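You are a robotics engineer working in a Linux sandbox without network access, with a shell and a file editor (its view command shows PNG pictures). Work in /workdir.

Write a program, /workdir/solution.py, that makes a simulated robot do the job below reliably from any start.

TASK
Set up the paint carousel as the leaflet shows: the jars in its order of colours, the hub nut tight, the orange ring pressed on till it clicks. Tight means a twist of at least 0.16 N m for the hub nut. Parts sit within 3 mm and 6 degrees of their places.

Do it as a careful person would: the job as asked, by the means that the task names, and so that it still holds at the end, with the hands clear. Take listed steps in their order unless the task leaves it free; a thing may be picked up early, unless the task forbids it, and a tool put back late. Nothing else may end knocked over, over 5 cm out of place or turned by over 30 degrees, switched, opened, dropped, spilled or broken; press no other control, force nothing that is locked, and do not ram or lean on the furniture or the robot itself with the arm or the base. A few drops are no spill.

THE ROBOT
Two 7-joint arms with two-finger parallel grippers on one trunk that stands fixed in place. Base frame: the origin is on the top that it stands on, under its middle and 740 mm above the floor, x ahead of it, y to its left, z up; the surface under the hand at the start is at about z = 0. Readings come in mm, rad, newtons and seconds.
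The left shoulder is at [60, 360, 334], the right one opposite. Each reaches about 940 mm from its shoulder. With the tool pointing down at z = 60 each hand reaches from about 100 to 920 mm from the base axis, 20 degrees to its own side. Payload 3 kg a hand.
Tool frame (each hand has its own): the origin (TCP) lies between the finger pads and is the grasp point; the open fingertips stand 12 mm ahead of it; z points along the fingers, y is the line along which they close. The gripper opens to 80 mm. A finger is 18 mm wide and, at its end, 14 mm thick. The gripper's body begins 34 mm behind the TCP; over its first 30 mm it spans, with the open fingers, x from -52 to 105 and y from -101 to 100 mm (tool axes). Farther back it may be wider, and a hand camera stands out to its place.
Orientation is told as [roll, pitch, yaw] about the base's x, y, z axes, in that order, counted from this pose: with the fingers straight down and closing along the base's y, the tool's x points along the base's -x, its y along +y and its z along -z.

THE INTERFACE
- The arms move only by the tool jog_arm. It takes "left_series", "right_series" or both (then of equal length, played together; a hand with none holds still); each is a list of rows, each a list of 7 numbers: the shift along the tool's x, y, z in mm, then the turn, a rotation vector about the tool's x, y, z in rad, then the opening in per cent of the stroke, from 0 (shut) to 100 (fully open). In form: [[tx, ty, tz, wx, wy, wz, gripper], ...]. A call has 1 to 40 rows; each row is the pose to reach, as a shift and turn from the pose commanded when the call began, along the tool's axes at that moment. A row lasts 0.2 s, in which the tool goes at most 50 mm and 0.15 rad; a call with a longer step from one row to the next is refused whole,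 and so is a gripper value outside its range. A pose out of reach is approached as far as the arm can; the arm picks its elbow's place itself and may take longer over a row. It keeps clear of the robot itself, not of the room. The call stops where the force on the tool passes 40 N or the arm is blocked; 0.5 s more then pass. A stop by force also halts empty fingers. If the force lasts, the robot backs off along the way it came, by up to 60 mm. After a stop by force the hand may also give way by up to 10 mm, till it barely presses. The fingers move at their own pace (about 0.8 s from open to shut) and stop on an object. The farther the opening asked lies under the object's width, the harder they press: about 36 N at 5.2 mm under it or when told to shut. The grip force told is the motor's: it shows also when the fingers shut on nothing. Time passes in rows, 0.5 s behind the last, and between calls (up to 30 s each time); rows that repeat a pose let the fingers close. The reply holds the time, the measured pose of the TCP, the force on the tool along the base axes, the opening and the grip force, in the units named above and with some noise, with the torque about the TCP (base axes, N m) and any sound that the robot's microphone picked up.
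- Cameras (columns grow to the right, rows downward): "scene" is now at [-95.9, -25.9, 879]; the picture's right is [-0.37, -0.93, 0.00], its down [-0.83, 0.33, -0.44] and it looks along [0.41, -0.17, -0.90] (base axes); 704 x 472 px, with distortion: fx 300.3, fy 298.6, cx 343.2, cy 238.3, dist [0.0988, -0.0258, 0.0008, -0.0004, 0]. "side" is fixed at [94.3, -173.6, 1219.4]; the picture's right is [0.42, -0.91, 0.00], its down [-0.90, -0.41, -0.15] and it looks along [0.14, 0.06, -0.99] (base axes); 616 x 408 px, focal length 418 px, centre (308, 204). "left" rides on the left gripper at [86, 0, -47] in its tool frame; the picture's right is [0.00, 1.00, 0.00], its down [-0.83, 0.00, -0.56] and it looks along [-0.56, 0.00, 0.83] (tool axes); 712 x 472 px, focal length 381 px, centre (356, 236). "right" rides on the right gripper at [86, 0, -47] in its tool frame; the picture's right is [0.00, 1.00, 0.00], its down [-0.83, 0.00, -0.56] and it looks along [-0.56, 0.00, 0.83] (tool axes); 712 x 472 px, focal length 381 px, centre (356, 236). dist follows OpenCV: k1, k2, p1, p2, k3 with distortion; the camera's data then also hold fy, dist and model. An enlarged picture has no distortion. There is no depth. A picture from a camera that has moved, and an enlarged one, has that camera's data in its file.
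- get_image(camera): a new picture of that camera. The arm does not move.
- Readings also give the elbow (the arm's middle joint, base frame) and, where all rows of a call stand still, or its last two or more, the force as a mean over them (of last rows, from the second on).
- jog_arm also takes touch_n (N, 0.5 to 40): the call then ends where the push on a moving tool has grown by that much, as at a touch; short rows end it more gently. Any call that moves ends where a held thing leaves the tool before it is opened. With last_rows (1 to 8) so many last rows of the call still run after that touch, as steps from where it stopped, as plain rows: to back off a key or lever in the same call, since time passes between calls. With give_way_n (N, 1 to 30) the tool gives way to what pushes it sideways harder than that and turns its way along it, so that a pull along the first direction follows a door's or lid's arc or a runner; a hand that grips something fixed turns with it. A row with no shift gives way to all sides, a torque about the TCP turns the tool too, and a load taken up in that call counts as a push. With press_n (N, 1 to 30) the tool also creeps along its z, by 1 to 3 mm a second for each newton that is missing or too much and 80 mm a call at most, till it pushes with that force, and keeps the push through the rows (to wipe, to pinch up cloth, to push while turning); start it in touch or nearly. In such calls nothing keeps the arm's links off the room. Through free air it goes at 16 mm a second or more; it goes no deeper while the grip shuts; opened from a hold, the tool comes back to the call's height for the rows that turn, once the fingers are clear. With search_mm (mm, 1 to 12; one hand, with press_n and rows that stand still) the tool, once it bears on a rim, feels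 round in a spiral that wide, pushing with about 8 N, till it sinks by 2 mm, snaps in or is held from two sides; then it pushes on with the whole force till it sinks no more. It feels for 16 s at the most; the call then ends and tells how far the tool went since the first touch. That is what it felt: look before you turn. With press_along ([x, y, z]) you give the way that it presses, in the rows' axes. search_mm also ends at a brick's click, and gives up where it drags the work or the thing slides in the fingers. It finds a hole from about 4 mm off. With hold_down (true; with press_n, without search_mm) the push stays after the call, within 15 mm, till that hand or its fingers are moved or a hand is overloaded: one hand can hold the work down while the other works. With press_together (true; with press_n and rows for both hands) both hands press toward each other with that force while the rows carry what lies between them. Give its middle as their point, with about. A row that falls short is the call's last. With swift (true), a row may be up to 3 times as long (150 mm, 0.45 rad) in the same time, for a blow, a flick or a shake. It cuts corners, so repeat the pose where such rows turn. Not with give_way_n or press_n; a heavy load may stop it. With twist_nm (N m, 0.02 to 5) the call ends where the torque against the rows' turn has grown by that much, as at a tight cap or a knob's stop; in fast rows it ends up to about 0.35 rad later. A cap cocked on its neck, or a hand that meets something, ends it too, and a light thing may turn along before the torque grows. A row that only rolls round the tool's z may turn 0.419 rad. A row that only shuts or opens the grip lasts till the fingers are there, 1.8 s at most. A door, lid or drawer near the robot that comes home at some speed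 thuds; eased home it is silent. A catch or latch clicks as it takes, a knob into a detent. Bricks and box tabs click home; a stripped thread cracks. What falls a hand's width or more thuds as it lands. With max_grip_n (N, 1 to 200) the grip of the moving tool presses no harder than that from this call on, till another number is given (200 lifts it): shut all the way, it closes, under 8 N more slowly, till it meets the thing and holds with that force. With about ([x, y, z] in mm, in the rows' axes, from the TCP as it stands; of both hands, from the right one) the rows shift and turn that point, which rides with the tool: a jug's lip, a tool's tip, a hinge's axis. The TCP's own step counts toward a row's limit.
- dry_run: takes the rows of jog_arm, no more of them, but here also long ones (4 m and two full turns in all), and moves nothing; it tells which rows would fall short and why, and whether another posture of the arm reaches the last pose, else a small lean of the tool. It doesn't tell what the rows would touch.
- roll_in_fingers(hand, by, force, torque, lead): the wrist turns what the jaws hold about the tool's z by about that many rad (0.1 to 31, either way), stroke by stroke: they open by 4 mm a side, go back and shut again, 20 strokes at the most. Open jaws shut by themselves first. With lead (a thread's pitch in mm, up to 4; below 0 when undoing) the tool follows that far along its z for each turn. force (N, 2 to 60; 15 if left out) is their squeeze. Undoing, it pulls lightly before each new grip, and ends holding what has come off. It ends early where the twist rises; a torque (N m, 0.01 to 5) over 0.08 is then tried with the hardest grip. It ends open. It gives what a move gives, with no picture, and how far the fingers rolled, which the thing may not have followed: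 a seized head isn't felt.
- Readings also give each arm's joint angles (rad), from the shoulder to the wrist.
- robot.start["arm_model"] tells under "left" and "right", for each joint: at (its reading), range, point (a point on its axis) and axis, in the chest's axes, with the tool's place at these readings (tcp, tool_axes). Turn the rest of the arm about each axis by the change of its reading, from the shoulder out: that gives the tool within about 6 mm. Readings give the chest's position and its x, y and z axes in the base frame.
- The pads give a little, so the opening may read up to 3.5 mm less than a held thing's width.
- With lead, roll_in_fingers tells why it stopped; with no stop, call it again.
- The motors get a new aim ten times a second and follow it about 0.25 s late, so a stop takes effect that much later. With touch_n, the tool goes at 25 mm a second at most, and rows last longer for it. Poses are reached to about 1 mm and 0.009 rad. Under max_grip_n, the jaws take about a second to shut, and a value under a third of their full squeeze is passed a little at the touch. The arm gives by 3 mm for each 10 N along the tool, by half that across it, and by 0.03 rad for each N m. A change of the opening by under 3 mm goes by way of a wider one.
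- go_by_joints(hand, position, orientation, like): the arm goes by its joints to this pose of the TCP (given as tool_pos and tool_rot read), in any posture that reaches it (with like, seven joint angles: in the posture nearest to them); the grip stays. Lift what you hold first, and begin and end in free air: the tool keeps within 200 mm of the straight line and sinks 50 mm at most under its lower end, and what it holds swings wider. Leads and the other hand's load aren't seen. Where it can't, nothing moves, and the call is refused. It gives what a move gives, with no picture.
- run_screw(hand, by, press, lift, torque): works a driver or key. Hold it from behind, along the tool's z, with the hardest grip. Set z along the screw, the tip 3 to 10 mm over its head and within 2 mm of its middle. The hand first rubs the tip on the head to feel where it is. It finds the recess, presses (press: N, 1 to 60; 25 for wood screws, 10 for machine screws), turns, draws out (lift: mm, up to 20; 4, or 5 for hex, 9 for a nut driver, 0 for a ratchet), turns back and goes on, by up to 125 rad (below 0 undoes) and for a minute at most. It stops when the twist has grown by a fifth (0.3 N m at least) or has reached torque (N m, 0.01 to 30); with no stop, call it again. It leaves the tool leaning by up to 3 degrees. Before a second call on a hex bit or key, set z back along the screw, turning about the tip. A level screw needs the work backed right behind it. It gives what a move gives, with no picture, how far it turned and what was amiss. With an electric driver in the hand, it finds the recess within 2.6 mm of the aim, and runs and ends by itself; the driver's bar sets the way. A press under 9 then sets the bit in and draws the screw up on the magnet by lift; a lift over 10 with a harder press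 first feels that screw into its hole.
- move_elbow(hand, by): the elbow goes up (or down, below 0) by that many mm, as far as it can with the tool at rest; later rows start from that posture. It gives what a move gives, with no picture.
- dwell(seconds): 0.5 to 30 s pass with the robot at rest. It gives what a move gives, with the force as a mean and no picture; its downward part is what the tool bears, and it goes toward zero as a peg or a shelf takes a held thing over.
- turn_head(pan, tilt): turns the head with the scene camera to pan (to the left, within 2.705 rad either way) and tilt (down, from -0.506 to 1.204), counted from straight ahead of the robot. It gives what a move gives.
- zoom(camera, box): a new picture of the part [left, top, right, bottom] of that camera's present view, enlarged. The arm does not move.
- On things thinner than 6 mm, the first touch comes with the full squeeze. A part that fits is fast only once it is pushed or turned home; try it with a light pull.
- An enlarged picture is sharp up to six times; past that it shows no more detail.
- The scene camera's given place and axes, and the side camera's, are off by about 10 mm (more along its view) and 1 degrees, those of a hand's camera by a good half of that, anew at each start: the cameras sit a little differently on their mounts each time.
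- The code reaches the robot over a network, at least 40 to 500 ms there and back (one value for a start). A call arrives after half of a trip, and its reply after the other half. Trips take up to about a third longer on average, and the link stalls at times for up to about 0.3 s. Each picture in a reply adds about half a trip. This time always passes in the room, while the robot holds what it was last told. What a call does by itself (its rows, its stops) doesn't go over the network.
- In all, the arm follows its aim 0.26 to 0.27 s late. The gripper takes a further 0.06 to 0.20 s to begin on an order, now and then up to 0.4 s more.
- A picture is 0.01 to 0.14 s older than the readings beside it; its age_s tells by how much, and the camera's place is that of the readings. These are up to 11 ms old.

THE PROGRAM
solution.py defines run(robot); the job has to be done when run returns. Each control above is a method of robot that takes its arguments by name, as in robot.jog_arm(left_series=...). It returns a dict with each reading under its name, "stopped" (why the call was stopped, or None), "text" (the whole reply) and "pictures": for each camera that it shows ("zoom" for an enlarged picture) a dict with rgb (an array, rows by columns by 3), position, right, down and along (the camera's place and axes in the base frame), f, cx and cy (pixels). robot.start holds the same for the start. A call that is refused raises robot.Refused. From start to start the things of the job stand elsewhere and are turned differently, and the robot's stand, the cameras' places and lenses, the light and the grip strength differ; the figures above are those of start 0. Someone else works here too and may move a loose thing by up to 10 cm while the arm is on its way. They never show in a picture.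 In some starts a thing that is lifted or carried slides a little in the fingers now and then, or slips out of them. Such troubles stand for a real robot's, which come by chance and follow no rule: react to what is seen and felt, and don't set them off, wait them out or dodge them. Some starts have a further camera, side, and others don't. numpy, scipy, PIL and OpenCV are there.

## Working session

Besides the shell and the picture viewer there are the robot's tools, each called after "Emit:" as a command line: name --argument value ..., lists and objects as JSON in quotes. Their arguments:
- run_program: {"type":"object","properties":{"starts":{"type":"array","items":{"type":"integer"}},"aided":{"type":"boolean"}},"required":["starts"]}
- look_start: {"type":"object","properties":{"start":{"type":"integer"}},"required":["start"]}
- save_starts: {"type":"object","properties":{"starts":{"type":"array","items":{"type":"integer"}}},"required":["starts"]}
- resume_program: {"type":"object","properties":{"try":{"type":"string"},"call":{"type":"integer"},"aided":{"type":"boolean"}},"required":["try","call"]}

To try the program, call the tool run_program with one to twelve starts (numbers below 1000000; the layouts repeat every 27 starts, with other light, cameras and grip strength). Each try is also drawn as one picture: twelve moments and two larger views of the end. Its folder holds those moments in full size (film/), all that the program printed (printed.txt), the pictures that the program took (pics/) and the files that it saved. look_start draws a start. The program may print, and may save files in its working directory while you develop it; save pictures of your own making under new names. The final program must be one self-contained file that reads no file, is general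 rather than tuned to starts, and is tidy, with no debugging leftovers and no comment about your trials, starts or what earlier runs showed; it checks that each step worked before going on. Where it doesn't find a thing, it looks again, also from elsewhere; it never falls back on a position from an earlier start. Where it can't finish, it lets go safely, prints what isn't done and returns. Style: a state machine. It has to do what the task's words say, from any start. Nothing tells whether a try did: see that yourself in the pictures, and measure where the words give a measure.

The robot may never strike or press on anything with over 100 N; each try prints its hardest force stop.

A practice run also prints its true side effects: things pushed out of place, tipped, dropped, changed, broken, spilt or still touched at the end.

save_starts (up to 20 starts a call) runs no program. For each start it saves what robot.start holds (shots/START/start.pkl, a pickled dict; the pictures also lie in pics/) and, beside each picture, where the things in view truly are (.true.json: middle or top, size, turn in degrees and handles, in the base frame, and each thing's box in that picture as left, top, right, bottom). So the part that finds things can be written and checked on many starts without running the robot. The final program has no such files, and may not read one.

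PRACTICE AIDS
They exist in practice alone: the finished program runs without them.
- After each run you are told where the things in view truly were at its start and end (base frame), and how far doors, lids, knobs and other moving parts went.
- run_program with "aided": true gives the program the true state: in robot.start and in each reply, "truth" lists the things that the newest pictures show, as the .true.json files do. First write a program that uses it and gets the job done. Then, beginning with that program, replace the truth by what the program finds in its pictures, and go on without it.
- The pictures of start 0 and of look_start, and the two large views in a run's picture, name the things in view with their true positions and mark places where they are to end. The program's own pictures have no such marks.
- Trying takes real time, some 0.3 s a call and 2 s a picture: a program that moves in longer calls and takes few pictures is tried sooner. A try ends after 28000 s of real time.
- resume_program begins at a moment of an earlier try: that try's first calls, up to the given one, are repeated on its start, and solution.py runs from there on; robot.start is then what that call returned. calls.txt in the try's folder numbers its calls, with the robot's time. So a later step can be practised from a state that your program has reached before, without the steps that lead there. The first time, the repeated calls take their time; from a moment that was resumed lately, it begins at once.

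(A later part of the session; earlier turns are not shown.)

```bash
cd /workdir && cat src/a_head.py src/b_geom.py src/c_kit.py
```

```text
"""Sets up the paint carousel as its leaflet shows.

Lengths are in mm, angles in rad, forces in N; poses are in the robot's base frame
unless said otherwise. The job is the state machine `Job` at the end of the file.
"""
import itertools
import re
from collections import namedtuple

import cv2
import numpy as np
from scipy.optimize import least_squares, linear_sum_assignment
from scipy.spatial.transform import Rotation


# ---------------------------------------------------------------- geometry

UP = np.array([0.0, 0.0, 1.0])
LEVEL = np.eye(3)
FINGERS_DOWN = np.diag([-1.0, 1.0, -1.0])


def wrap(angle, middle=0.0):
    return (angle - middle + np.pi) % (2 * np.pi) - np.pi + middle


def norm(v):
    return np.linalg.norm(v, axis=-1)


def unit(v):
    return v / np.maximum(norm(v), 1e-9)[..., None]


def heading(angle):
    """The level unit vector at that angle from the x axis."""
    return np.stack([np.cos(angle), np.sin(angle), np.zeros_like(angle)], -1)


def bearing_of(v):
    return np.arctan2(v[..., 1], v[..., 0])


def turned(rotvec):
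    return Rotation.from_rotvec(rotvec).as_matrix()


def rotvec_of(axes):
    return Rotation.from_matrix(axes).as_rotvec()


def spun(yaw):
    return turned(yaw * UP)


def tool_axes(roll, pitch, yaw):
    return Rotation.from_euler("xyz", [roll, pitch, yaw]).as_matrix() @ FINGERS_DOWN


def tool_angles(axes):
    return Rotation.from_matrix(axes @ FINGERS_DOWN).as_euler("xyz")


class Pose:
    """A place p and axes R (as columns); a * b is b taken in the frame of a."""

    def __init__(self, p, R=LEVEL):
        self.p, self.R = np.array(p, float), R

    def __mul__(self, other):
        return Pose(self.world(other.p), self.R @ other.R)

    def world(self, points):
        return np.asarray(points, float) @ self.R.T + self.p

    def local(self, points):
        return (np.asarray(points, float) - self.p) @ self.R

    def inverse(self):
        return Pose(-self.p @ self.R, self.R.T)

    def shifted(self, by):
        return Pose(self.p + by, self.R)

    def at_height(self, z):
        return Pose([self.p[0], self.p[1], z], self.R)

    @property
    def yaw(self):
        return bearing_of(self.R[:, 0])

    @property
    def lean(self):
        """The angle between its z axis and straight up."""
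        return np.arccos(np.clip(self.R[2, 2], -1, 1))


def circle(radius, z, centre=(0, 0), count=48):
    """Points and tangents of a level circle."""
    a = np.arange(count) * 2 * np.pi / count
    return radius * heading(a) + [centre[0], centre[1], z], heading(a + np.pi / 2)


def segment(a, b, count):
    """Points and tangents of a straight edge, without its ends."""
    a, b = np.asarray(a, float), np.asarray(b, float)
    along = np.linspace(0.1, 0.9, count)[:, None]
    return a + along * (b - a), np.tile(unit(b - a), (count, 1))


def joined(curves):
    return tuple(np.concatenate(column) for column in zip(*curves))


class Cylinder:
    """An upright round solid; its radius may grow to `top_radius`."""

    def __init__(self, radius, z0, z1, centre=(0, 0), top_radius=None):
        self.radii = radius, top_radius or radius
        self.centre = np.array([centre[0], centre[1], (z0 + z1) / 2])
        self.half = np.array([max(self.radii), max(self.radii), (z1 - z0) / 2])

    def distance(self, points):
        d = points - self.centre
        across = np.hypot(d[..., 0], d[..., 1]) - self.half[0]
        along = np.abs(d[..., 2]) - self.half[2]
        outside = np.hypot(np.maximum(across, 0), np.maximum(along, 0))
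        return outside + np.minimum(np.maximum(across, along), 0)

    def hides(self, points, eye):
        p, d = points - self.centre, eye - points + 1e-7
        a = d[:, 0] ** 2 + d[:, 1] ** 2
        b = (p[:, 0] * d[:, 0] + p[:, 1] * d[:, 1]) / a
        c = (p[:, 0] ** 2 + p[:, 1] ** 2 - (min(self.radii) - 0.5) ** 2) / a
        root = np.sqrt(np.maximum(b * b - c, 0))
        caps = (np.array([[-1], [1]]) * (self.half[2] - 0.5) - p[:, 2]) / d[:, 2]
        enter = np.maximum(np.maximum(-b - root, caps.min(0)), 0)
        return enter < np.minimum(np.minimum(-b + root, caps.max(0)), 1)

    def contour(self, eye):
        """Points and tangents of the outline that is seen from `eye`."""
        e, half, curves = eye - self.centre, self.half[2], []
        for radius, side in zip(self.radii, (-1, 1)):
            points, tangents = circle(radius, side * half, count=int(24 + radius))
            wall_seen = ((e - points)[:, :2] * points[:, :2]).sum(1) > 0
            rim = wall_seen != (side * e[2] > half)
            curves.append((points[rim], tangents[rim]))
        if norm(e[:2]) > 1.5 * self.half[0]:
            spread = np.arccos(self.half[0] / norm(e[:2]))
            for side in heading(bearing_of(e) + np.array([-spread, spread])):
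                ends = self.radii[0] * side - half * UP, self.radii[1] * side + half * UP
                curves.append(segment(*ends, int(2 + half / 2)))
        points, tangents = joined(curves)
        return points + self.centre, tangents

    def skin(self):
        levels = zip(self.radii, self.centre[2] + self.half[2] * np.array([-1, 1]))
        return joined(circle(r, z, self.centre, int(10 + r / 3)) for r, z in levels)[0]


class Box:
    """A solid box from corner `low` to corner `high`, its top edges rounded by `fillet`."""

    def __init__(self, low, high, fillet=0.0):
        self.centre = (np.array(low, float) + high) / 2
        self.half = np.abs(np.array(high, float) - low) / 2
        self.fillet = fillet

    def distance(self, points):
        d = np.abs(points - self.centre) - self.half
        return norm(np.maximum(d, 0)) + np.minimum(d.max(-1), 0)

    def hides(self, points, eye):
        half = self.half - 0.5 - 0.4 * self.fillet
        walls = (np.array([-half, half])[:, None] - (points - self.centre)) / (eye - points + 1e-7)
        return np.maximum(walls.min(0).max(1), 0) < np.minimum(walls.max(0).min(1), 1)

    def contour(self, eye):
        """Points and tangents of the outline that is seen from `eye`."""
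        e, curves = eye - self.centre, [(np.zeros((0, 3)), np.zeros((0, 3)))]
        for (i, j), si, sj in itertools.product(((0, 1), (0, 2), (1, 2)), (-1, 1), (-1, 1)):
            if (si * e[i] > self.half[i]) == (sj * e[j] > self.half[j]):
                continue
            k, outward = 3 - i - j, si * LEVEL[i] + sj * LEVEL[j]
            middle, arm = outward * self.half, LEVEL[k] * self.half[k]
            points, tangents = segment(middle - arm, middle + arm, int(2 + 2.5 * self.half[k] ** 0.5))
            if outward[2] >= 0:
                normals = unit(np.cross(tangents, e - points))
                points += self.fillet * (normals * np.sign(normals @ outward)[:, None] - outward)
            curves.append((points, tangents))
        points, tangents = joined(curves)
        return points + self.centre, tangents

    def skin(self, step=14.0):
        lines = [np.linspace(-h, h, int(2 * h / step) + 2) for h in self.half]
        grid = np.stack(np.meshgrid(*lines), -1).reshape(-1, 3)
        return grid[(np.abs(grid) > self.half - 1e-6).any(1)] + self.centre


class Shape:
    """Solids, and the marks (holes, dots, rims) on their upper faces."""

    def __init__(self, solids, marks=(), bulk=None):
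        self.solids, self.marks, self.bulk = solids, list(marks), bulk or solids
        self.skin = np.concatenate([solid.skin() for solid in self.bulk])
        self.height = self.skin[:, 2].max()
        self.radius = norm(self.skin[:, :2]).max()

    def distance(self, points):
        return np.min([solid.distance(points) for solid in self.bulk], 0)

    def hides(self, points, eye):
        return np.any([solid.hides(points, eye) for solid in self.solids], 0)

    def edges(self, eye):
        marks = [mark for mark in self.marks if eye[2] > mark[0][0, 2] + 10]
        points, tangents = joined([solid.contour(eye) for solid in self.solids] + marks)
        seen = ~self.hides(points, eye)
        return points[seen], tangents[seen]


class Body:
    """A shape at a pose."""

    def __init__(self, shape, pose):
        self.shape, self.pose = shape, pose

    def distance(self, points):
        return self.shape.distance(self.pose.local(points))

    def hides(self, points, eye):
        return self.shape.hides(self.pose.local(points), self.pose.local(eye))

    def skin(self):
        return self.pose.world(self.shape.skin)

    @property
    def middle(self):
        return self.pose.world(self.shape.height / 2 * UP)


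# ---------------------------------------------------------------- the kit
# The base's frame: origin under the shaft, x away from its front, y to its left.
# The turntable's frame: x toward the red dot.

JARS = ("red", "orange", "yellow", "green", "teal", "blue", "purple", "pink",
        "brown", "black", "grey", "white")  # anticlockwise from the red dot
STEPS = ("bearing", "turntable", "nut") + JARS + ("sponge", "cup", "scrubber", "ring")

SOCKETS = 88.0 * heading(np.arange(12) * np.pi / 6) + 5 * UP
DOTS = 54.6 * heading(np.arange(4) * np.pi / 2) + 5 * UP
DOT_COLOURS = JARS[::3]
CUP_HOLDER, SPONGE_HOLDER = np.array([-35.0, -175.0, 5.0]), np.array([40.0, -175.0, 5.0])

BASE = Shape(
    [Box((-74.2, -214, 0), (74.2, 74, 5.6)), Box((-54.8, -54.8, 5.6), (54.8, 54.8, 44.8), 3.2),
     Cylinder(30.5, 5.6, 21, CUP_HOLDER), Box((17, -205, 5.6), (63, -145, 13.6)),
     Cylinder(12.2, 44.8, 49.6), Cylinder(4, 49.6, 100)])
TURNTABLE = Shape(
    [Cylinder(113, 0, 5), Cylinder(20, 5, 32)],
    [circle(r, 16, socket, 12) for socket in SOCKETS for r in (17.6, 21.1)]
    + [circle(8.2, 5, dot, 12) for dot in DOTS],
    bulk=[Cylinder(113, 0, 16), Cylinder(20, 0, 32)])
JAR = Shape([Cylinder(16.8, 0, 31), Cylinder(17.7, 31, 42)], bulk=[Cylinder(17.7, 0, 42)])
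SHAPES = dict(
    dict.fromkeys(JARS, JAR),
    turntable=TURNTABLE,
    bearing=Shape([Cylinder(24, 0, 12)], [circle(13, 12, count=24)]),
    nut=Shape([Cylinder(10, 0, 5.5), Cylinder(16, 5.5, 18)], [circle(5, 18, count=12)]),
    sponge=Shape([Box((-25, -18, 0), (25, 18, 26), 2.0)]),
    cup=Shape([Cylinder(25, 0, 56, top_radius=26.7)], [circle(23.7, 56, count=24)]),
    scrubber=Shape([Cylinder(19.6, 0, 5), Cylinder(6, 5, 48)],
                   bulk=[Cylinder(19.6, 0, 14), Cylinder(7, 0, 48)]),
    ring=Shape([Cylinder(30, 0, 14)], [circle(16, 14, count=24)]))

# The two cards stand on their lower edge (y along it) and lean back.
CARD_SIZES, CARD_LEAN = ((418, 305), (243, 243)), 0.52

TONES = dict(red=(-1,1.2,0.3),green=(-.4,-.6,-.3),purple=(-1,.4,.9),black=(-1.2,-.1,.25),white=(.2,-.1,.2),sponge=(-.1,.05,-.7))
def tone_gap(tones,name): return norm((tones-np.float32(TONES[name]))/np.float32([.3,.08,.15]))
```

```bash
cd /workdir && cat src/d_vision.py src/e_find.py dev/lib.py
```

```text
# ---------------------------------------------------------------- pictures

CAMERA_PLACE = np.array([86.0, 0.0, -47.0])  # in the tool's frame


def finger_shape(opening):
    """The two fingers in the tool's frame."""
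    return Shape([Box((-x, side * (opening / 2 + inner), z0), (x, side * (opening / 2 + outer), z1))
                  for side in (-1, 1)
                  for x, inner, outer, z0, z1 in ((9, 0, 14.5, -6, 12), (10.5, 2, 21, -15, -6),
                                                  (10.5, 9, 26, -34, -15))])


class Lens:
    """What is learned about a hand's camera: how it sits on its mount, how it shows the table."""

    def __init__(self):
        self.mount = Pose([0, 0, 0])
        self.table = None


class View:
    """One picture of a hand's camera. Colours are `tones`: logarithms, relative to the table,
    of (green, red / green, blue / green)."""

    def __init__(self, picture, tool, opening, lens):
        axes = np.array([picture["right"], picture["down"], picture["along"]], float).T
        self.nominal = Pose(tool.world(CAMERA_PLACE), Rotation.from_matrix(axes).as_matrix())
        self.tool, self.lens = tool, lens
        self.fingers = Body(finger_shape(opening), tool)
        self.focus, self.centre = picture["f"], np.array([picture["cx"], picture["cy"]]) - 0.5
        self.image = cv2.GaussianBlur(picture["rgb"].astype(np.float32), (0, 0), 0.7)
        self.size = np.array(self.image.shape[1::-1])
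        self.clear = 1 - self.cover([self.fingers], 6)
        self.tones = self.measure_tones()
        chroma = norm(self.tones[..., 1:] / np.float32([0.06, 0.07]))
        self.table = np.clip(2 - chroma, 0, 1) * np.clip(5 + 5 * self.tones[..., 0], 0, 1)

    def measure_tones(self):
        red, green, blue = cv2.split(np.log(self.image + 6))
        tones = cv2.merge([green, red - green, blue - green])
        sample = tones[::4, ::4][self.clear[::4, ::4] > 0]
        if self.lens.table is None:
            self.lens.table = self.commonest_warm_tone(sample)
        like = sample[norm(sample[:, 1:] - self.lens.table[1:]) < 0.05]
        if len(like) > 0.03 * len(sample):
            self.lens.table = np.float32([np.percentile(like[:, 0], 60), *self.lens.table[1:]])
        return tones - self.lens.table

    @staticmethod
    def commonest_warm_tone(sample):
        bright = sample[sample[:, 0] > np.percentile(sample[:, 0], 70) - 0.35]
        warmth = bright[:, 1] - bright[:, 2]
        guesses = bright[warmth >= np.percentile(warmth, 40)][::50]
        support = [(norm(bright[::5, 1:] - guess[1:]) < 0.03).sum() for guess in guesses]
        return np.median(bright[norm(bright[:, 1:] - guesses[np.argmax(support), 1:]) < 0.05], 0)

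    @property
    def camera(self):
        return self.nominal * self.lens.mount

    def project(self, points):
        d = self.camera.local(points)
        return d[..., :2] / np.maximum(d[..., 2:], 1) * self.focus + self.centre

    def on_level(self, pixels, z):
        camera, pixels = self.camera, np.asarray(pixels, float)
        rays = np.concatenate([(pixels - self.centre) / self.focus, np.ones_like(pixels[..., :1])], -1)
        rays = rays @ camera.R.T
        return camera.p + rays * (z - camera.p[2]) / np.minimum(rays[..., 2:], -0.05)

    def scale(self, point):
        """Millimetres per pixel there."""
        return max(self.camera.local(point)[2], 30) / self.focus

    def cover(self, bodies, grow=0):
        """A mask of the pixels that these bodies cover."""
        mask = np.zeros(self.size[::-1], np.uint8)
        for body in bodies:
            for solid in body.shape.solids:
                points = body.pose.world(solid.skin())
                points = points[self.camera.local(points)[:, 2] > 5]
                if len(points) > 2:
                    hull = cv2.convexHull(np.int32(np.round(self.project(points))))
                    cv2.fillConvexPoly(mask, hull, 1)
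        return cv2.dilate(mask, np.ones((2 * grow + 1,) * 2, np.uint8)).astype(np.float32)

    @staticmethod
    def read(layer, pixels):
        grid = np.float32(pixels).reshape(-1, pixels.shape[-2], 2)
        values = cv2.remap(layer, grid, None, cv2.INTER_LINEAR)
        return values.reshape(pixels.shape[:-1] + layer.shape[2:])

    def shows(self, points, blockers=()):
        """Which points lie in the picture with nothing known in front of them."""
        pixels = self.project(points)
        seen = ((pixels > 4) & (pixels < self.size - 5)).all(1)
        for body in [self.fingers, *blockers]:
            seen &= ~body.hides(points, self.camera.p)
        return seen

    def find_edges(self, points, tangents, reach, layer=None):
        """The nearest strong edge within `reach` pixels across each point of a curve:
        its pixel, its normal and whether there is one."""
        pixels = self.project(points)
        along = unit(self.project(points + 0.1 * tangents) - pixels)
        normals = along[:, ::-1] * [1, -1]
        offsets = np.arange(-reach - 1, reach + 1.01, 0.5)
        line = pixels[:, None] + offsets[:, None] * normals[:, None]
        layer = self.image if layer is None else 100 * layer
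        profile = sum(self.read(layer, line + k * along[:, None]) for k in (-1.5, 0, 1.5)) / 3
        slope = norm((profile[:, 2:] - profile[:, :-2]).reshape(len(points), len(offsets) - 2, -1))
        offsets = offsets[1:-1]
        best = np.clip((slope * np.exp(-0.5 * (offsets / reach) ** 2)).argmax(1), 1, len(offsets) - 2)
        before, peak, after = (slope[np.arange(len(points)), best + k] for k in (-1, 0, 1))
        shift = 0.5 * (before - after) / np.minimum(before - 2 * peak + after, -1e-6)
        found = (peak >= before) & (peak >= after) & (peak > 4)
        return pixels + (offsets[best] + 0.5 * np.clip(shift, -1, 1))[:, None] * normals, normals, found


Fit = namedtuple("Fit", "pose quality count")
SLIDE, SLIDE_AND_SPIN, IN_SPACE = (0, 1), (0, 1, 5), (0, 1, 2, 3, 4)


def nudged(pose, change, about):
    """The pose shifted by change[:3] and turned by change[3:] / 50 in the frame `about`."""
    turn = turned(about.R @ change[3:] / 50)
    return Pose(about.p + about.R @ change[:3] + turn @ (pose.p - about.p), turn @ pose.R)


def gather_edges(view, shape, pose, reach, blockers=(), layer=None):
    """Matches a shape's edges with the picture's; also tells how many were looked for."""
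    points, tangents = shape.edges(pose.local(view.camera.p))
    seen = view.shows(pose.world(points), blockers)
    if seen.sum() < 8:
        return None
    points, scale = points[seen], view.scale(pose.world(points[seen].mean(0)))
    pixels, normals, found = view.find_edges(pose.world(points), tangents[seen] @ pose.R.T,
                                             max(2.0, reach / scale), layer)
    return view, points[found], pixels[found], normals[found], scale, len(points)


def edge_gaps(matches, pose):
    return np.concatenate([((view.project(pose.world(points)) - pixels) * normals).sum(1) * scale
                           for view, points, pixels, normals, scale, _ in matches])


def edge_quality(matches, pose):
    limits = np.concatenate([np.full(len(m[1]), 0.45 + 0.6 * m[4]) for m in matches])
    count = sum(m[5] for m in matches)
    return Fit(pose, (np.abs(edge_gaps(matches, pose)) < limits).sum() / count, count)


def fit_pose(views, shape, pose, freedoms, reaches=(4, 2, 1), blockers=(), about=None):
    """Moves a shape along those freedoms (x, y, z, turns about them; in the frame `about`,
    else level at its middle) until its edges lie on the pictures' edges."""
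    select = np.eye(6)[list(freedoms)]
    for reach in reaches:
        matches = [m for m in (gather_edges(v, shape, pose, reach, blockers) for v in views) if m]
        if not matches:
            return Fit(pose, 0.0, 0)
        frame, start = about or Pose(Body(shape, pose).middle), pose

        def gaps(x):
            return np.append(edge_gaps(matches, nudged(start, x @ select, frame)), 0.05 * x)

        x = least_squares(gaps, np.zeros(len(select)), loss="cauchy", f_scale=reach / 4, max_nfev=8).x
        pose = nudged(start, x @ select, frame)
    return edge_quality(matches, pose)


def fit_mount(views, lens, base, blockers=()):
    """Fits a camera's mount and the base's pose together to that camera's pictures of the base."""
    plate = Shape([BASE.solids[0]])
    stages = [(plate, reach) for reach in (22, 14, 8)] + [(BASE, reach) for reach in (4, 3, 2, 1.5, 1, 1)]
    mount, spin = np.zeros(6), np.eye(6)[list(SLIDE_AND_SPIN)]
    for shape, reach in stages:
        start = base
        hiding = [Body(Shape(BASE.solids[1:]), base), *blockers] if shape is plate else blockers
        matches = [gather_edges(v, shape, base, reach, hiding, v.table if shape is plate else None)
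                   for v in views]
        matches = [m for m in matches if m]
        if not matches:
            return Fit(base, 0.0, 0)

        def gaps(x):
            lens.mount = Pose(x[:3], turned(x[3:6] / 500))
            pose = nudged(start, x[6:] @ spin, Pose(start.p))
            return np.append(edge_gaps(matches, pose), 0.015 * reach * x[:6])

        x = least_squares(gaps, np.append(mount, [0, 0, 0]), loss="cauchy", f_scale=reach / 4, max_nfev=12).x
        gaps(x)
        mount, base = x[:6], nudged(start, x[6:] @ spin, Pose(start.p))
    return edge_quality(matches, base)


# ---------------------------------------------------------------- finding things

class Grid:
    """A level grid over the part of the table that some views show (rows along x)."""

    def __init__(self, views, step):
        corners = np.concatenate([v.on_level(np.array([[0, 0], [0, 1], [1, 0], [1, 1]]) * v.size, 0)
                                  for v in views])
        low = np.clip(corners.min(0)[:2], (-80, -900), (700, 700))
        high = np.clip(corners.max(0)[:2], low + 100, (860, 900))
        self.step, self.low = step, low
        self.xy = np.stack(np.meshgrid(*map(np.arange, low, high, (step, step)), indexing="ij"), -1)

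    def points(self, z):
        return np.dstack([self.xy, np.full(self.xy.shape[:2], z)])

    def blend(self, views, z, layer):
        """The mean over the views of layer(view) at that height, scaled to -1..1; 0 if unseen."""
        total, weight = 0.0, 1e-3
        for view in views:
            pixels = view.project(self.points(z))
            seen = view.read(view.clear, pixels)
            total, weight = total + seen * (2 * view.read(np.float32(layer(view)), pixels) - 1), weight + seen
        return total / weight

    def mean_over(self, values, zone, reach, yaw):
        """At each cell, the mean of values over zone(x, y), turned by yaw and put on that cell."""
        steps = np.arange(-int(reach / self.step), int(reach / self.step) + 1) * self.step
        x, y = np.meshgrid(steps, steps, indexing="ij")
        kernel = np.float32(zone(np.cos(yaw) * x + np.sin(yaw) * y, np.cos(yaw) * y - np.sin(yaw) * x))
        return cv2.filter2D(np.float32(values), -1, kernel / kernel.sum(), borderType=cv2.BORDER_CONSTANT)

    def best_match(self, pattern, reach, yaws, allowed=True):
        """The pose where the zones of a pattern [(values, zone)] all agree best, and how well."""
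        best = -1.0, None
        for yaw in yaws:
            means = np.array([self.mean_over(values, zone, reach, yaw) for values, zone in pattern])
            score = np.where(allowed, (means.mean(0) + means.min(0)) / 2, -1)
            cell = np.unravel_index(score.argmax(), score.shape)
            if score[cell] > best[0]:
                best = score[cell], Pose([*self.xy[cell], 0], spun(yaw))
        return best

    def away_from(self, bodies, margin):
        points = self.points(3.0)
        return np.all([body.distance(points) > margin for body in bodies] or [True], 0)


def strip(x0, x1, y0, y1):
    return lambda x, y: (x >= x0) & (x <= x1) & (y >= y0) & (y <= y1)


def annulus(r0, r1):
    return lambda x, y: (np.hypot(x, y) >= r0) & (np.hypot(x, y) <= r1)


def without(zone, hole):
    return lambda x, y: zone(x, y) & ~hole(x, y)


def is_table(view):
    return view.table


def is_grey(view):
    """Neutral things are bluer than the tan table."""
    return (norm(view.tones[..., 1:] - [-0.12, 0.25]) < 0.17) * (1 - view.table)


def is_dark(view):
    return (view.tones[..., 0] < -0.45) * is_grey(view)


def is_paper(view):
    return (view.tones[..., 0] > -1.0) * (1 - view.table)


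def find_base(views):
    grid = Grid(views, 5.0)
    grey, table = grid.blend(views, 5, is_grey), grid.blend(views, 0, is_table)
    pattern = [(grey, strip(-70, 70, -210, -70)), (grey, strip(-70, 70, -70, 70)),
               (table, without(strip(-104, 104, -244, 104), strip(-84, 84, -224, 84))),
               (grid.blend(views, 45, is_dark), strip(-45, 45, -45, 45))]
    score, pose = grid.best_match(pattern, 270, np.arange(-np.pi, np.pi, np.pi / 30))
    return pose if score > 0.4 else None


def card_body(foot, width, height):
    shape = Shape([Box((0, -width / 2, 0), (12, width / 2, height))],
                  bulk=[Box((0, -width / 2, -60), (140, width / 2, height))])
    return Body(shape, foot * Pose([0, 0, 0], turned([0, CARD_LEAN, 0])))


def find_cards(views, known):
    """The cards, by the line where each stands on the table."""
    grid, cards = Grid(views, 4.0), []
    paper, table = grid.blend(views, 0, is_paper), grid.blend(views, 0, is_table)
    for width, height in CARD_SIZES:
        half, free = width / 2, grid.away_from(known + cards, 12)
        ends = without(strip(-10, 12, -half - 30, half + 30), strip(-20, 20, -half - 8, half + 8))
        pattern = [(table, strip(-24, -2, -half, half)), (table, ends),
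                   (np.where(free, paper, -1), strip(2, 24, -half, half))]
        score, foot = grid.best_match(pattern, half + 40, np.arange(-0.8, 0.81, 0.04))
        if score > 0.4:
            cards.append(card_body(foot, width, height))
    return cards


def tone_at(views, points, blockers=()):
    """The typical tone of these points in the views that show most of them, or None."""
    tones = []
    for view in views:
        seen = view.shows(points, blockers)
        if seen.mean() > 0.5:
            tones.append(np.median(view.read(view.tones, view.project(points[seen])), 0))
    return np.median(tones, 0) if tones else None


def red_dot_angle(views, centre):
    """Where the red dot of a level turntable lies, from the colours of its four dots."""
    angles = np.arange(120) * np.pi / 60
    points = centre + norm(DOTS[0, :2]) * heading(angles) + 5 * UP
    contrast = np.zeros((120, 3))
    for view in views:
        seen = view.shows(points)
        if seen.sum() > 20:
            tones = view.read(view.tones, view.project(points[seen]))
            contrast[seen] += tones - np.median(tones, 0)
    dots = unit(np.array([TONES[colour] for colour in DOT_COLOURS]) - TONES["white"])
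    score = sum(np.roll(contrast @ dot, -30 * k + near) for k, dot in enumerate(dots) for near in (-2, 0, 2))
    return angles[score.argmax()]


def find_turntable(views, known):
    grid = Grid(views, 4.0)
    pattern = [(grid.blend(views, 8, is_grey), annulus(25, 105)),
               (grid.blend(views, 3, is_table), annulus(122, 140)),
               (grid.blend(views, 32, is_dark), annulus(0, 18))]
    score, pose = grid.best_match(pattern, 145, [0.0], grid.away_from(known, 60))
    if score < 0.35:
        return None
    pose = fit_pose(views, Shape(TURNTABLE.solids), pose, SLIDE, (10, 5, 2)).pose
    fit = fit_pose(views, TURNTABLE, Pose(pose.p, spun(red_dot_angle(views, pose.p))), SLIDE_AND_SPIN, (2, 1.5, 1))
    return fit.pose if fit.quality > 0.3 else None


# For each round kind of part: the circles (radius, height) that mark it from above,
# and where its colour is read (radii, height).
ROUND_KINDS = {
    "jar": ([(17.7, 42)], ((5, 9, 13), 42)),
    "cup": ([(26, 56)], ((20, 25), 56)),
    "ring": ([(30, 14), (16, 14)], ((21, 25), 14)),
    "bearing": ([(24, 12), (13, 12)], ((17, 20), 12)),
    "nut": ([(16, 18), (16, 18), (5, 18)], ((9, 12), 18)),
    "scrubber": ([(19.6, 4)], ((9, 13, 17), 6)),
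}


def kind_of(name):
    return "jar" if name in JARS else name


def face_points(name):
    """Points of a part's upper face, in its own frame."""
    if name == "sponge":
        return np.array([(x, y, 26.0) for x in (-18, -9, 0, 9, 18) for y in (-11, 0, 11)])
    radii, z = ROUND_KINDS[kind_of(name)][1]
    return joined(circle(r, z, count=12) for r in radii)[0]


def roundness(views, grid, radius, z, slopes):
    """At each cell, how well the edges of the views follow a circle around it at that height."""
    reach = int(radius / grid.step + 3)
    x, y = np.mgrid[-reach:reach + 1, -reach:reach + 1] * grid.step
    shell = np.exp(-0.5 * ((np.hypot(x, y) - radius) / (0.6 * grid.step)) ** 2)
    shell, double = np.float32(shell / shell.sum()), np.float32(2 * np.arctan2(y, x))
    best = np.zeros(grid.xy.shape[:2], np.float32)
    for view in views:
        key = id(view), z
        if key not in slopes:
            pixels = view.project(grid.points(z))
            blur = 0.35 * grid.step / view.scale(view.on_level(view.centre, z))
            level = view.read(cv2.GaussianBlur(np.sqrt(view.image), (0, 0), blur), pixels)
            gx, gy = (cv2.Scharr(level, -1, *order) / 32 for order in ((0, 1), (1, 0)))
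            xx, yy, xy = (cv2.transform(a * b, np.ones((1, 3))) for a, b in ((gx, gx), (gy, gy), (gx, gy)))
            weight = cv2.erode(view.read(view.clear, pixels), None) / (xx + yy + 0.08)
            slopes[key] = (xx - yy) * weight, 2 * xy * weight
        best = np.maximum(best, sum(cv2.filter2D(values, -1, shell * wave(double))
                                    for values, wave in zip(slopes[key], (np.cos, np.sin))))
    return best


def peaks(grid, score, least, most):
    top = (score >= cv2.dilate(score, np.ones((9, 9), np.uint8))) & (score > least)
    return grid.xy[top][np.argsort(-score[top])[:most]]


def sponge_guesses(views, grid, free):
    like = grid.blend(views, 26, lambda view: tone_gap(view.tones, "sponge") < 2.5)
    inside = strip(-24, 24, -17, 17)
    pattern = [(like, inside), (0.5 - like / 2, without(strip(-31, 31, -24, 24), inside))]
    score, pose = grid.best_match(pattern, 40, np.arange(12) * np.pi / 12, free)
    return [pose] if score > 0.3 else []


def on_table(views, shape, pose):
    """The share of the ground around a standing part that looks like the table."""
    points = pose.world(circle(shape.radius + 9, 0, count=32)[0])
    values = [view.read(view.table, view.project(points))[view.shows(points, [Body(shape, pose)])] for view in views]
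    return max([v.mean() for v in values if len(v) > 5], default=0.0)


Sighting = namedtuple("Sighting", "kind pose quality tone")


def sightings(views, kinds, known):
    """Things of those kinds that stand upright on the table, apart from the `known` bodies."""
    grid, slopes, found = Grid(views, 1.6), {}, []
    free = grid.away_from(known, 12)
    for kind in kinds:
        name = JARS[0] if kind == "jar" else kind
        if kind == "sponge":
            guesses = sponge_guesses(views, grid, free)
        else:
            score = np.mean([roundness(views, grid, r, z, slopes) for r, z in ROUND_KINDS[kind][0]], 0)
            guesses = [Pose([*xy, 0]) for xy in peaks(grid, score * free, 0.3, 24 if kind == "jar" else 5)]
        for guess in guesses:
            fit = fit_pose(views, SHAPES[name], guess, SLIDE_AND_SPIN if kind == "sponge" else SLIDE,
                           (3, 1.5), known)
            tone = tone_at(views, fit.pose.world(face_points(name)), known)
            if fit.quality > 0.3 and tone is not None and on_table(views, SHAPES[name], fit.pose) > 0.3:
                found.append(Sighting(kind, fit.pose, fit.quality, tone))
    return found

import os,sys,glob,pickle,time
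os.environ['OMP_NUM_THREADS']='1'; os.environ['OPENBLAS_NUM_THREADS']='1'
for f in sorted(glob.glob('/workdir/src/*.py')): exec(compile(open(f).read(),f,'exec'))
from PIL import Image
np.set_printoptions(precision=2,suppress=True,linewidth=200)
def mkview(e,lens):
    h=e['hand']; r=e['read']; return View(e['pic'],Pose(r[h+'_tool_pos'],tool_axes(*r[h+'_tool_rot'])),r[h+'_opening'],lens[h])
def lenses(): return {'left':Lens(),'right':Lens()}
def draw(v,bodies,k=1,blockers=()):
    im=cv2.resize(np.uint8(v.image),None,fx=k,fy=k,interpolation=cv2.INTER_CUBIC)
    for b in bodies:
        P,_=b.shape.edges(b.pose.local(v.camera.p)); P=b.pose.world(P); P=P[v.shows(P,blockers)] if len(P) else P
        for u in v.project(P): cv2.circle(im,tuple(np.round((u+.5)*k-.5).astype(int)),1,(0,255,0),-1)
    return im
def sheet(ims,cols,name='/workdir/v/a.png',scale=1):
    ims=[cv2.resize(np.uint8(i if i.ndim==3 else np.dstack([i]*3)),None,fx=scale,fy=scale,interpolation=cv2.INTER_AREA) for i in ims]
    h=max(i.shape[0] for i in ims); w=max(i.shape[1] for i in ims); M=np.zeros((h*((len(ims)+cols-1)//cols),w*cols,3),np.uint8)
    for k,i in enumerate(ims): M[k//cols*h:k//cols*h+i.shape[0],k%cols*w:k%cols*w+i.shape[1]]=i
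    Image.fromarray(M).save(name)
```

```bash
cd /workdir && cat dev/base0.py dev/kin0.py dev/man0.py dev/selfc.py dev/e8.py
```

```text
import numpy as np, pickle, time, os, sys
from scipy.spatial.transform import Rotation as Rot
R0=np.diag([-1.,1.,-1.])
def rot_of(rpy): return Rot.from_euler('xyz',rpy).as_matrix()@R0
def rpy_of(R): return Rot.from_matrix(R@R0.T).as_euler('xyz')
_LOG=open("log.txt","w") if os.path.exists(".link") else sys.stdout
def print(*a,_p=print): _p(*a,file=_LOG,flush=True)
class Bot:
    def __init__(s,robot):
        s.r=robot; s.last=robot.start; s.grip={h:(100 if robot.start[h+'_opening']>70 else 0) for h in('left','right')}; s.log=[]
    def call(s,name,**k):
        t=time.time(); r=getattr(s.r,name)(**k)
        if 'clock' in r: s.last=r
        print(name,{a:b for a,b in k.items() if 'series' not in a},'%.1fs'%(time.time()-t),list(r.get('pictures',{})),r['stopped'])
        return r
    def pose(s,h): return np.array(s.last[h+'_tool_pos']),rot_of(s.last[h+'_tool_rot'])
    def rows(s,h,p,R,grip,step=40,ang=0.13):
        p0,Rr=s.pose(h); d=Rr.T@(np.array(p,float)-p0); w=Rot.from_matrix(Rr.T@R).as_rotvec()
        n=max(1,int(np.ceil(max(np.linalg.norm(d)/step,np.linalg.norm(w)/ang))))
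        return [list(map(float,[*(d*(i+1)/n),*(w*(i+1)/n),grip])) for i in range(n)]
    def go(s,h,p,rpy=None,grip=None,step=40,hold=0,**k):
        R=s.pose(h)[1] if rpy is None else rot_of(rpy)
        if grip is not None: s.grip[h]=grip
        rows=s.rows(h,p,R,s.grip[h],step); rows+= [rows[-1]]*hold
        r=s.call('jog_arm',**{h+'_series':rows},**k)
        print('   ->',r[h+'_tool_pos'],r[h+'_tool_rot'],'F',r[h+'_contact_force'],'M',r[h+'_moment'],'open',r[h+'_opening'],r[h+'_grip_force'],'t',r['clock'])
        return r
    def zoom_at(s,h,P,size):
        p,R=s.pose(h); c=p+R@np.array([86,0,-47.]); d=R.T@(np.array(P,float)-c)
        z=d@np.array([-.5627,0,.8267]); u=356+381*d[1]/z; v=236+381*(d@np.array([-.8267,0,-.5627]))/z
        hh=max(381*size/z/2,39.4); w=hh*712/472
        u=min(max(u,w),712-w); v=min(max(v,hh),472-hh)
        return s.call('zoom',camera=h,box=[u-w,v-hh,u+w,v+hh])
    def view(s,h,P,dist,yaw,pitch=0):
        R=rot_of([0,pitch,yaw]); c=np.array(P,float)-dist*(R@np.array([-.5627,0,.8267]))
        return s.go(h,c-R@np.array([86,0,-47.]),[0,pitch,yaw])
    def tryview(s,h,P,dist,yaw,pitch=0,size=None,tag=''):
        R=rot_of([0,pitch,yaw]); c=np.array(P,float)-dist*(R@np.array([-.5627,0,.8267]))
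        p=c-R@np.array([86,0,-47.])
        rows=s.rows(h,p,R,s.grip[h])
        r=s.r.dry_run(**{h+'_series':rows})
        if 'fall short' in r['text']:
            print('SKIP',h,P,dist,yaw,pitch,r['text']); return
        s.go(h,p,[0,pitch,yaw],hold=3)
        rd=s.last
        r=s.call('get_image',camera=h) if size is None else s.zoom_at(h,P,size)
        pic=list(r['pictures'].values())[0]
        s.log.append(dict(hand=h,tag=tag,pic=pic,read={k:v for k,v in rd.items() if k not in('pictures','text')}))
        pickle.dump(s.log,open('log.pkl','wb'))
def skew_rot(axis, q):
    K=np.array([[0,-axis[2],axis[1]],[axis[2],0,-axis[0]],[-axis[1],axis[0],0]])
    return np.eye(3)+np.sin(q)[:,None,None]*K+(1-np.cos(q))[:,None,None]*(K@K)
class Kin:
    def __init__(s,start,h):
        m=start['arm_model'][h]; c=np.array(start['chest position'])
        s.at=np.array(m['at']); s.lo,s.hi=np.array(m['range']).T
        s.pt=np.array(m['point'])+c; s.ax=np.array(m['axis'],float); s.ax/=np.linalg.norm(s.ax,axis=1)[:,None]
        s.tcp=np.array(m['tcp'])+c; s.Rt=np.array(m['tool_axes']).T; s.side=1 if h=='left' else -1
    def fk(s,q):
        q=np.atleast_2d(q); n=len(q); R=np.tile(np.eye(3),(n,1,1)); t=np.zeros((n,3)); P=[];A=[]
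        for j in range(7):
            P.append(R@s.pt[j]+t); A.append(R@s.ax[j])
            R=R@skew_rot(s.ax[j],q[:,j]-s.at[j]); t=P[-1]-R@s.pt[j]
        return R@s.tcp+t,R@s.Rt,np.stack(P,1),np.stack(A,1)
    def ik(s,p,R,q3,q=None,it=25):
        p=np.atleast_2d(p).astype(float); R=R.reshape(-1,3,3); n=len(p)
        if q is None:
            az=-s.side*np.arctan2(p[:,1]-s.pt[0,1],p[:,0]-s.pt[0,0])
            q=np.tile([0,0.1,0,2.2,0,0.85,0.],(n,1)); q[:,0]=az-q3; q[:,2]=q3
            _,R1,_,_=s.fk(q); D=R1.transpose(0,2,1)@R
            a=np.arctan2(D[:,1,0]-D[:,0,1],D[:,0,0]+D[:,1,1])*np.sign(s.ax[6]@s.Rt[:,2])
            mid=(s.lo[6]+s.hi[6])/2; q[:,6]=(a-mid+np.pi)%(2*np.pi)-np.pi+mid
        q=q.copy(); free=[0,1,3,4,5,6]
        for i in range(it):
            p1,R1,P,A=s.fk(q)
            e=np.concatenate([(p-p1)/300,Rot.from_matrix(R@R1.transpose(0,2,1)).as_rotvec()],1)
            J=np.concatenate([np.cross(A,p1[:,None]-P)/300,A],2)[:,free].transpose(0,2,1)
            d=np.linalg.solve(J.transpose(0,2,1)@J+1e-3*np.eye(6),(J.transpose(0,2,1)@e[:,:,None]))[:,:,0]
            d*=np.minimum(1,0.5/np.maximum(np.abs(d).max(1),1e-9))[:,None]
            q[:,free]+=d; q=np.clip(q,s.lo,s.hi)
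        ok=(np.linalg.norm(e[:,:3],axis=1)*300<1)&(np.linalg.norm(e[:,3:],axis=1)<0.005)
        return q,ok
def jgo(b,h,p,rpy,q3s=(0,-.4,.4,-.8,.8,-1.2,1.2)):
    k=Kin(b.r.start,h); R=rot_of(rpy); n=len(q3s)
    q,ok=k.ik(np.tile(p,(n,1)),np.tile(R,(n,1,1)),np.array(q3s))
    for qi in q[ok]:
        try:
            t0=b.last['clock']
            r=b.call('go_by_joints',hand=h,position=[float(x) for x in p],orientation=[float(x) for x in rpy],like=[float(x) for x in qi])
            print('  like',np.round(qi,2),'got',r[h+'_joint angles'],'err',np.round(np.array(r[h+'_tool_pos'])-p,1),'dt',round(r['clock']-t0,1))
            return r
        except b.r.Refused as e: print('  refused',np.round(qi,2),e)
    print('  NO WAY',h,p,rpy,ok)
def jview(b,h,P,dist,yaw,pitch=0,size=None,tag=''):
    R=rot_of([0,pitch,yaw]); c=np.array(P,float)-dist*(R@np.array([-.5627,0,.8267]))
    p=c-R@np.array([86,0,-47.])
    if jgo(b,h,p,[0,pitch,yaw]) is None: return
    rd=b.call('dwell',seconds=0.5)
    r=b.call('get_image',camera=h) if size is None else b.zoom_at(h,P,size)
    pic=list(r['pictures'].values())[0]
    b.log.append(dict(hand=h,tag=tag,pic=pic,truth=r.get('truth'),read={k:v for k,v in rd.items() if k not in('pictures','text')}))
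    pickle.dump(b.log,open('log.pkl','wb'))
def snap(b,h,tag,box=None):
    r=b.call('get_image',camera=h) if box is None else b.call('zoom',camera=h,box=box)
    b.log.append(dict(hand=h,tag=tag,pic=list(r['pictures'].values())[0],truth=r.get('truth'),read={k:v for k,v in b.last.items() if k not in('pictures','text')}))
    pickle.dump(b.log,open('log.pkl','wb')); return r
def extra(r):
    known=('clock','left_tool','right_tool','left_contact','right_contact','left_moment','right_moment','left_open','right_open','left_grip','right_grip','left_joint','right_joint','left_elbow','right_elbow','chest','head','left joints','right joints')
    t=[l for l in r['text'].split('\n') if not l.startswith(known)]
    if t: print('   EXTRA',t)
def tr(r,*names):
    for t in r.get('truth') or []:
        if any(n in t['name'] for n in names): print('   TRUTH',t['name'],t['centre'],t['yaw'],t['tilt'],t['foot_top_z'])
def to(b,h,p,rpy,**k):
    for i in range(2):
        r=b.go(h,p,rpy,hold=2,**k); extra(r)
        if r['stopped'] or np.linalg.norm(np.array(r[h+'_tool_pos'])-p)<0.4 or len(k): break
    return r
def grip(b,h,g,**k):
    b.grip[h]=g; r=b.call('jog_arm',**{h+'_series':[[0,0,0,0,0,0,g]]*2},**k); print('   grip',r[h+'_opening'],r[h+'_grip_force'],r[h+'_contact_force'],r[h+'_tool_pos']); extra(r); return r
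def down(b,h,dz,step,**k):
    n=int(np.ceil(abs(dz)/step)); r=b.call('jog_arm',**{h+'_series':[[0,0,dz*(i+1)/n,0,0,0,b.grip[h]] for i in range(n)]},**k)
    print('   down',r[h+'_tool_pos'],r[h+'_tool_rot'],'F',r[h+'_contact_force'],'M',r[h+'_moment'],r[h+'_opening'],'t',r['clock']); extra(r); return r
def jog(b,h,rows,**k):
    r=b.call('jog_arm',**{h+'_series':[[float(x) for x in row]+[b.grip[h]] for row in rows]},**k)
    print('   jog',r[h+'_tool_pos'],r[h+'_tool_rot'],'F',r[h+'_contact_force'],'M',r[h+'_moment'],r[h+'_opening'],'t',r['clock']); extra(r); return r
def roll(b,h,**k):
    r=b.call('roll_in_fingers',hand=h,**k)
    print('   roll',r[h+'_tool_pos'],r[h+'_tool_rot'],'F',r[h+'_contact_force'],'M',r[h+'_moment'],r[h+'_opening'],'t',r['clock']); extra(r); return r
exec(open('dev/base0.py').read()); exec(open('dev/kin0.py').read())
np.set_printoptions(precision=2,suppress=True,linewidth=200)
st=pickle.load(open('shots/0/start.pkl','rb')); K={h:Kin(st,h) for h in('left','right')}
def unit(v): return v/np.linalg.norm(v,axis=-1,keepdims=True)
def balls(k,q):
    p,R,P,A=k.fk(q); s=-k.side
    S,U,E,W,F=P[:,1],P[:,2],P[:,3],P[:,4],P[:,6]; a2=A[:,1]*s;a4=A[:,3]*s;a6=A[:,5]*s; f=A[:,4]*s; z=R[:,:,2]; up=np.array([0,0,1.])
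    near=[(S-up*170,60),(S-up*110-a2*20,60),(S-up*50-a2*55,58),(S-a2*75,57),(S,57),(S+a2*75,57),(S+.2*(U-S)+a2*55,58),(S+.4*(U-S)+a2*15,60),(S+.6*(U-S),58)]
    mid=[(S+.8*(U-S),58),(E+a4*55,57),(E-a4*55,57),(W-f*290,58),(W-f*220,56),(W-f*165+a6*35,48)]
    far=[(W-f*110+a6*80,32),(W-f*60+a6*85,36),(W+a6*75,55),(W,54),(F-z*115,52),(F-z*75,48),(F-z*35,48)]
    far+=[(p+R@np.array([x,y,zz]),r) for x,y,zz,r in [(0,y,zz,26) for y in(-76,-38,0,38,76) for zz in(-58,-85)]+[(82,0,-55,24),(45,0,-65,24),(-28,0,-60,24),(0,45,-12,14),(0,-45,-12,14)]]
    f=lambda L:(np.stack([c for c,r in L],1),np.array([r for c,r in L]))
    return f(near),f(mid),f(far)
def gap(a,b):
    d=np.linalg.norm(a[0][:,:,None]-b[0][:,None],axis=-1)-a[1][:,None]-b[1]; d=d.reshape(len(d),-1); return d.min(1),np.unravel_index(d.argmin(1),(len(a[1]),len(b[1])))
S=pickle.load(open('runs/009_start0/S.pkl','rb'))
for s in S:
    h=s['h']; o='left' if h=='right' else 'right'
    n,m,f=balls(K[h],np.array([s['q']])); no,mo,fo=balls(K[o],np.array([s['qo']]))
    pole=(np.array([[[-7-.183*(z-104),0,z] for z in range(104,900,20)]]),np.full(40,14.))
    b0=lambda sg:(np.array([[[60,sg*360,70],[0,sg*360,60],[-30,sg*360,50]]]),np.array([75,85,80.]))
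    cat=lambda *a:(np.concatenate([x[0] for x in a],1),np.concatenate([x[1] for x in a]))
    g=[gap(f,n),gap(cat(m,f),pole),gap(f,b0(K[h].side)),gap(cat(m,f),cat(no,mo,b0(K[o].side)))]
    if h=='right' or 'other' in str(s['why']): print(h[0],np.round(s['p']),[(int(x[0][0]),int(x[1][0][0]),int(x[1][1][0])) for x in g],'other' if 'other' in str(s['why']) else 'body' if 'body' in str(s['why']) else 'joint')
def run(robot):
    b=Bot(robot)
    rows={}
    for h,sg in (('left',1),('right',-1)):
        p,R=b.pose(h); rows[h]=b.rows(h,[min(p[0],520),p[1],410],R,100)
    n=max(len(r) for r in rows.values())
    b.call('jog_arm',**{h+'_series':r+[r[-1]]*(n-len(r)) for h,r in rows.items()})
    park=lambda h,sg: jgo(b,h,[300,sg*780,410],[0,0,sg*1.05])
    park('right',-1)
    for h,sg in (('left',1),('right',-1)):
        for cam,pitch,yaw in ((([400,380,480],0.35,0),([200,170,480],0.6,0)) if sg>0 else (([200,-170,480],0.6,0),([400,-250,480],0.35,0))):
            R=rot_of([0,pitch,yaw]); p=np.array(cam)-R@[86,0,-47]
            if jgo(b,h,p,[0,pitch,yaw]): b.call('dwell',seconds=0.5); snap(b,h,'survey')
        park(h,sg)
    b.call('turn_head',pan=0,tilt=1.1)
    r=b.call('zoom',camera='scene',box=[100,50,604,388]); b.log.append(dict(hand='scene',tag='scene',pic=r['pictures']['zoom'],truth=r.get('truth'))); pickle.dump(b.log,open('log.pkl','wb'))
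    if robot.start['left_tool_pos'][0]==562.0:
        for yaw in (0,1.57,-1.57):
            jgo(b,'right',[430,-130,250],[0,0,yaw]); jview(b,'left',[430,-130,300],420,-1.57,-0.97,260,'hand')
        grip(b,'right',30); b.call('dwell',seconds=0.5); r=b.zoom_at('left',[430,-130,265],90); b.log.append(dict(hand='left',tag='hand',pic=r['pictures']['zoom'],read={k:v for k,v in b.last.items() if k not in('pictures','text')})); pickle.dump(b.log,open('log.pkl','wb'))
```

View /workdir/start0/pics/000_scene.png

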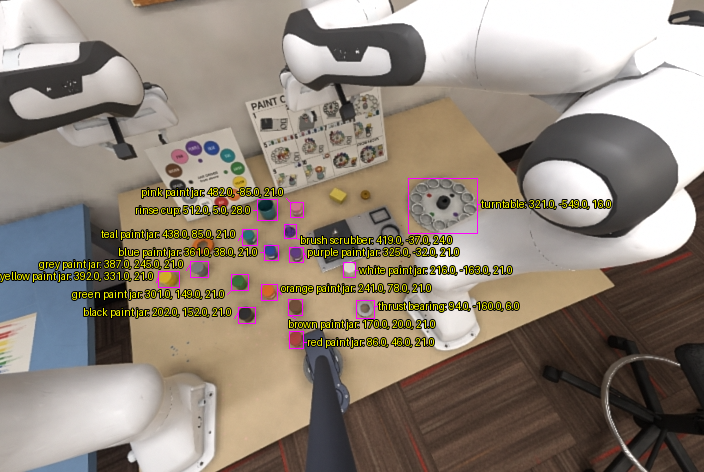

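```bash
cd /workdir && ls runs runs/010_start0 runs/010_start0/pics shots/0 shots/0/pics; cat dev/e9.py; cat /tmp/t2.py
```

```text
runs:
002_start0
003_start0
004_start0
005_start0
006_start0
007_start0
008_start0
009_start0
010_start0
010_start11
010_start4
010_start8
011_start0
012_start0
013_start0
014_start0
015_start0
016_start0
017_start0
018_start0
019_start0
020_start0

runs/010_start0:
calls.txt
film
film.png
log.pkl
log.txt
pics
printed.txt
solution.py

runs/010_start0/pics:
000_left.json
000_left.png
000_right.json
000_right.png
000_scene.json
000_scene.png
000_side.json
000_side.png
006_left.json
006_left.png
009_left.json
009_left.png
014_right.json
014_right.png
018_right.json
018_right.png
022_zoom.json
022_zoom.png
027_zoom.json
027_zoom.png
032_zoom.json
032_zoom.png
037_zoom.json
037_zoom.png
041_zoom.json
041_zoom.png

shots/0:
pics
start.pkl

shots/0/pics:
000_left.json
000_left.png
000_left.true.json
000_right.json
000_right.png
000_right.true.json
000_scene.json
000_scene.png
000_scene.true.json
000_side.json
000_side.png
000_side.true.json
def run(robot):
    b=Bot(robot); h='right'; b.grip[h]=0; b.grip['left']=80
    h='left'
    def pick(xy,z,yaw,op,force,name):
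        b.go(h,[*xy,190],[0,0,yaw],hold=1); to(b,h,[*xy,z+45],[0,0,yaw],grip=op); to(b,h,[*xy,z],[0,0,yaw],step=12)
        grip(b,h,0,max_grip_n=force); down(b,h,z-190,30); tr(snap(b,h,name+' held'),name)
    def put(xy,z,yaw,op,name,hover=22,press=6):
        b.go(h,[*xy,190],[0,0,yaw],hold=1); to(b,h,[*xy,z+hover+15],[0,0,yaw]); tr(snap(b,h,name+' over'),name)
        r=down(b,h,hover+17,2,touch_n=4)
        if r[h+'_tool_pos'][2]>z+1.5: r=jog(b,h,[[0]*6]*8,press_n=press)
        if r[h+'_tool_pos'][2]>z+1.5: r=jog(b,h,[[0]*6]*5,press_n=press,search_mm=5)
        tr(snap(b,h,name+' in'),name)
        grip(b,h,op); down(b,h,b.pose(h)[0][2]-190,30); tr(snap(b,h,name+' done'),name)
    pick((419.4,-37),48,0.3,40,30,'scrub')
    put((285,-335),57,np.pi/2,19,'scrub',hover=40)
    pick((471.3,226.2),15,0.3,100,30,'ring')
    b.go(h,[285,-335,190],[0,0,np.pi/2]); to(b,h,[285,-335,95],[0,0,np.pi/2]); snap(b,h,'ring over')
    down(b,h,30,2,touch_n=4); snap(b,h,'ring touch')
    for f in (5,10,15,20,25,30): jog(b,h,[[0]*6]*8,press_n=f)
    snap(b,h,'ring pressed')
exec(open('/workdir/dev/lib.py').read())
ims=[]
for s in (0,4,8,11):
    L=pickle.load(open(f'runs/010_start{s}/log.pkl','rb')); le=lenses()
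    V=[mkview(e,le) for e in L[:4]]; T={t['name']:t for e in L for t in e.get('truth') or []}
    t=time.time(); base=find_base(V); print(s,'base',base.p,base.yaw,round(time.time()-t,1))
    for h,vs in (('left',V[:2]),('right',V[2:])):
        f=fit_mount(vs,le[h],base); print(h,f.pose.p,round(f.pose.yaw,3),f[1:],le[h].mount.p,rotvec_of(le[h].mount.R)*1000,round(time.time()-t,1))
    B=[Body(BASE,f.pose)]
    tt=find_turntable(V,B); print('tt',tt.p,np.degrees(tt.yaw)+90,T['turntable']['centre'],T['turntable']['yaw'],round(time.time()-t,1)); B.append(Body(TURNTABLE,tt))
    C=find_cards(V,B); print([(c.pose.p,round(bearing_of(c.pose.R[:,1])-np.pi/2,2)) for c in C],round(time.time()-t,1)); B+=C
    S=sightings(V,list(ROUND_KINDS)+['sponge'],B); print(round(time.time()-t,1))
    for x in S:
        n=min(T,key=lambda n:norm(x.pose.p[:2]-T[n]['centre'][:2])); d=norm(x.pose.p[:2]-T[n]['centre'][:2])
        if s==0: print('  ',x.kind,x.pose.p[:2],round(x.quality,2),x.tone,n if d<30 else '-',round(d,1))
    if s==0: ims=[draw(v,B+[Body(SHAPES.get(x.kind,JAR),x.pose) for x in S]) for v in V]
sheet(ims,2)
```

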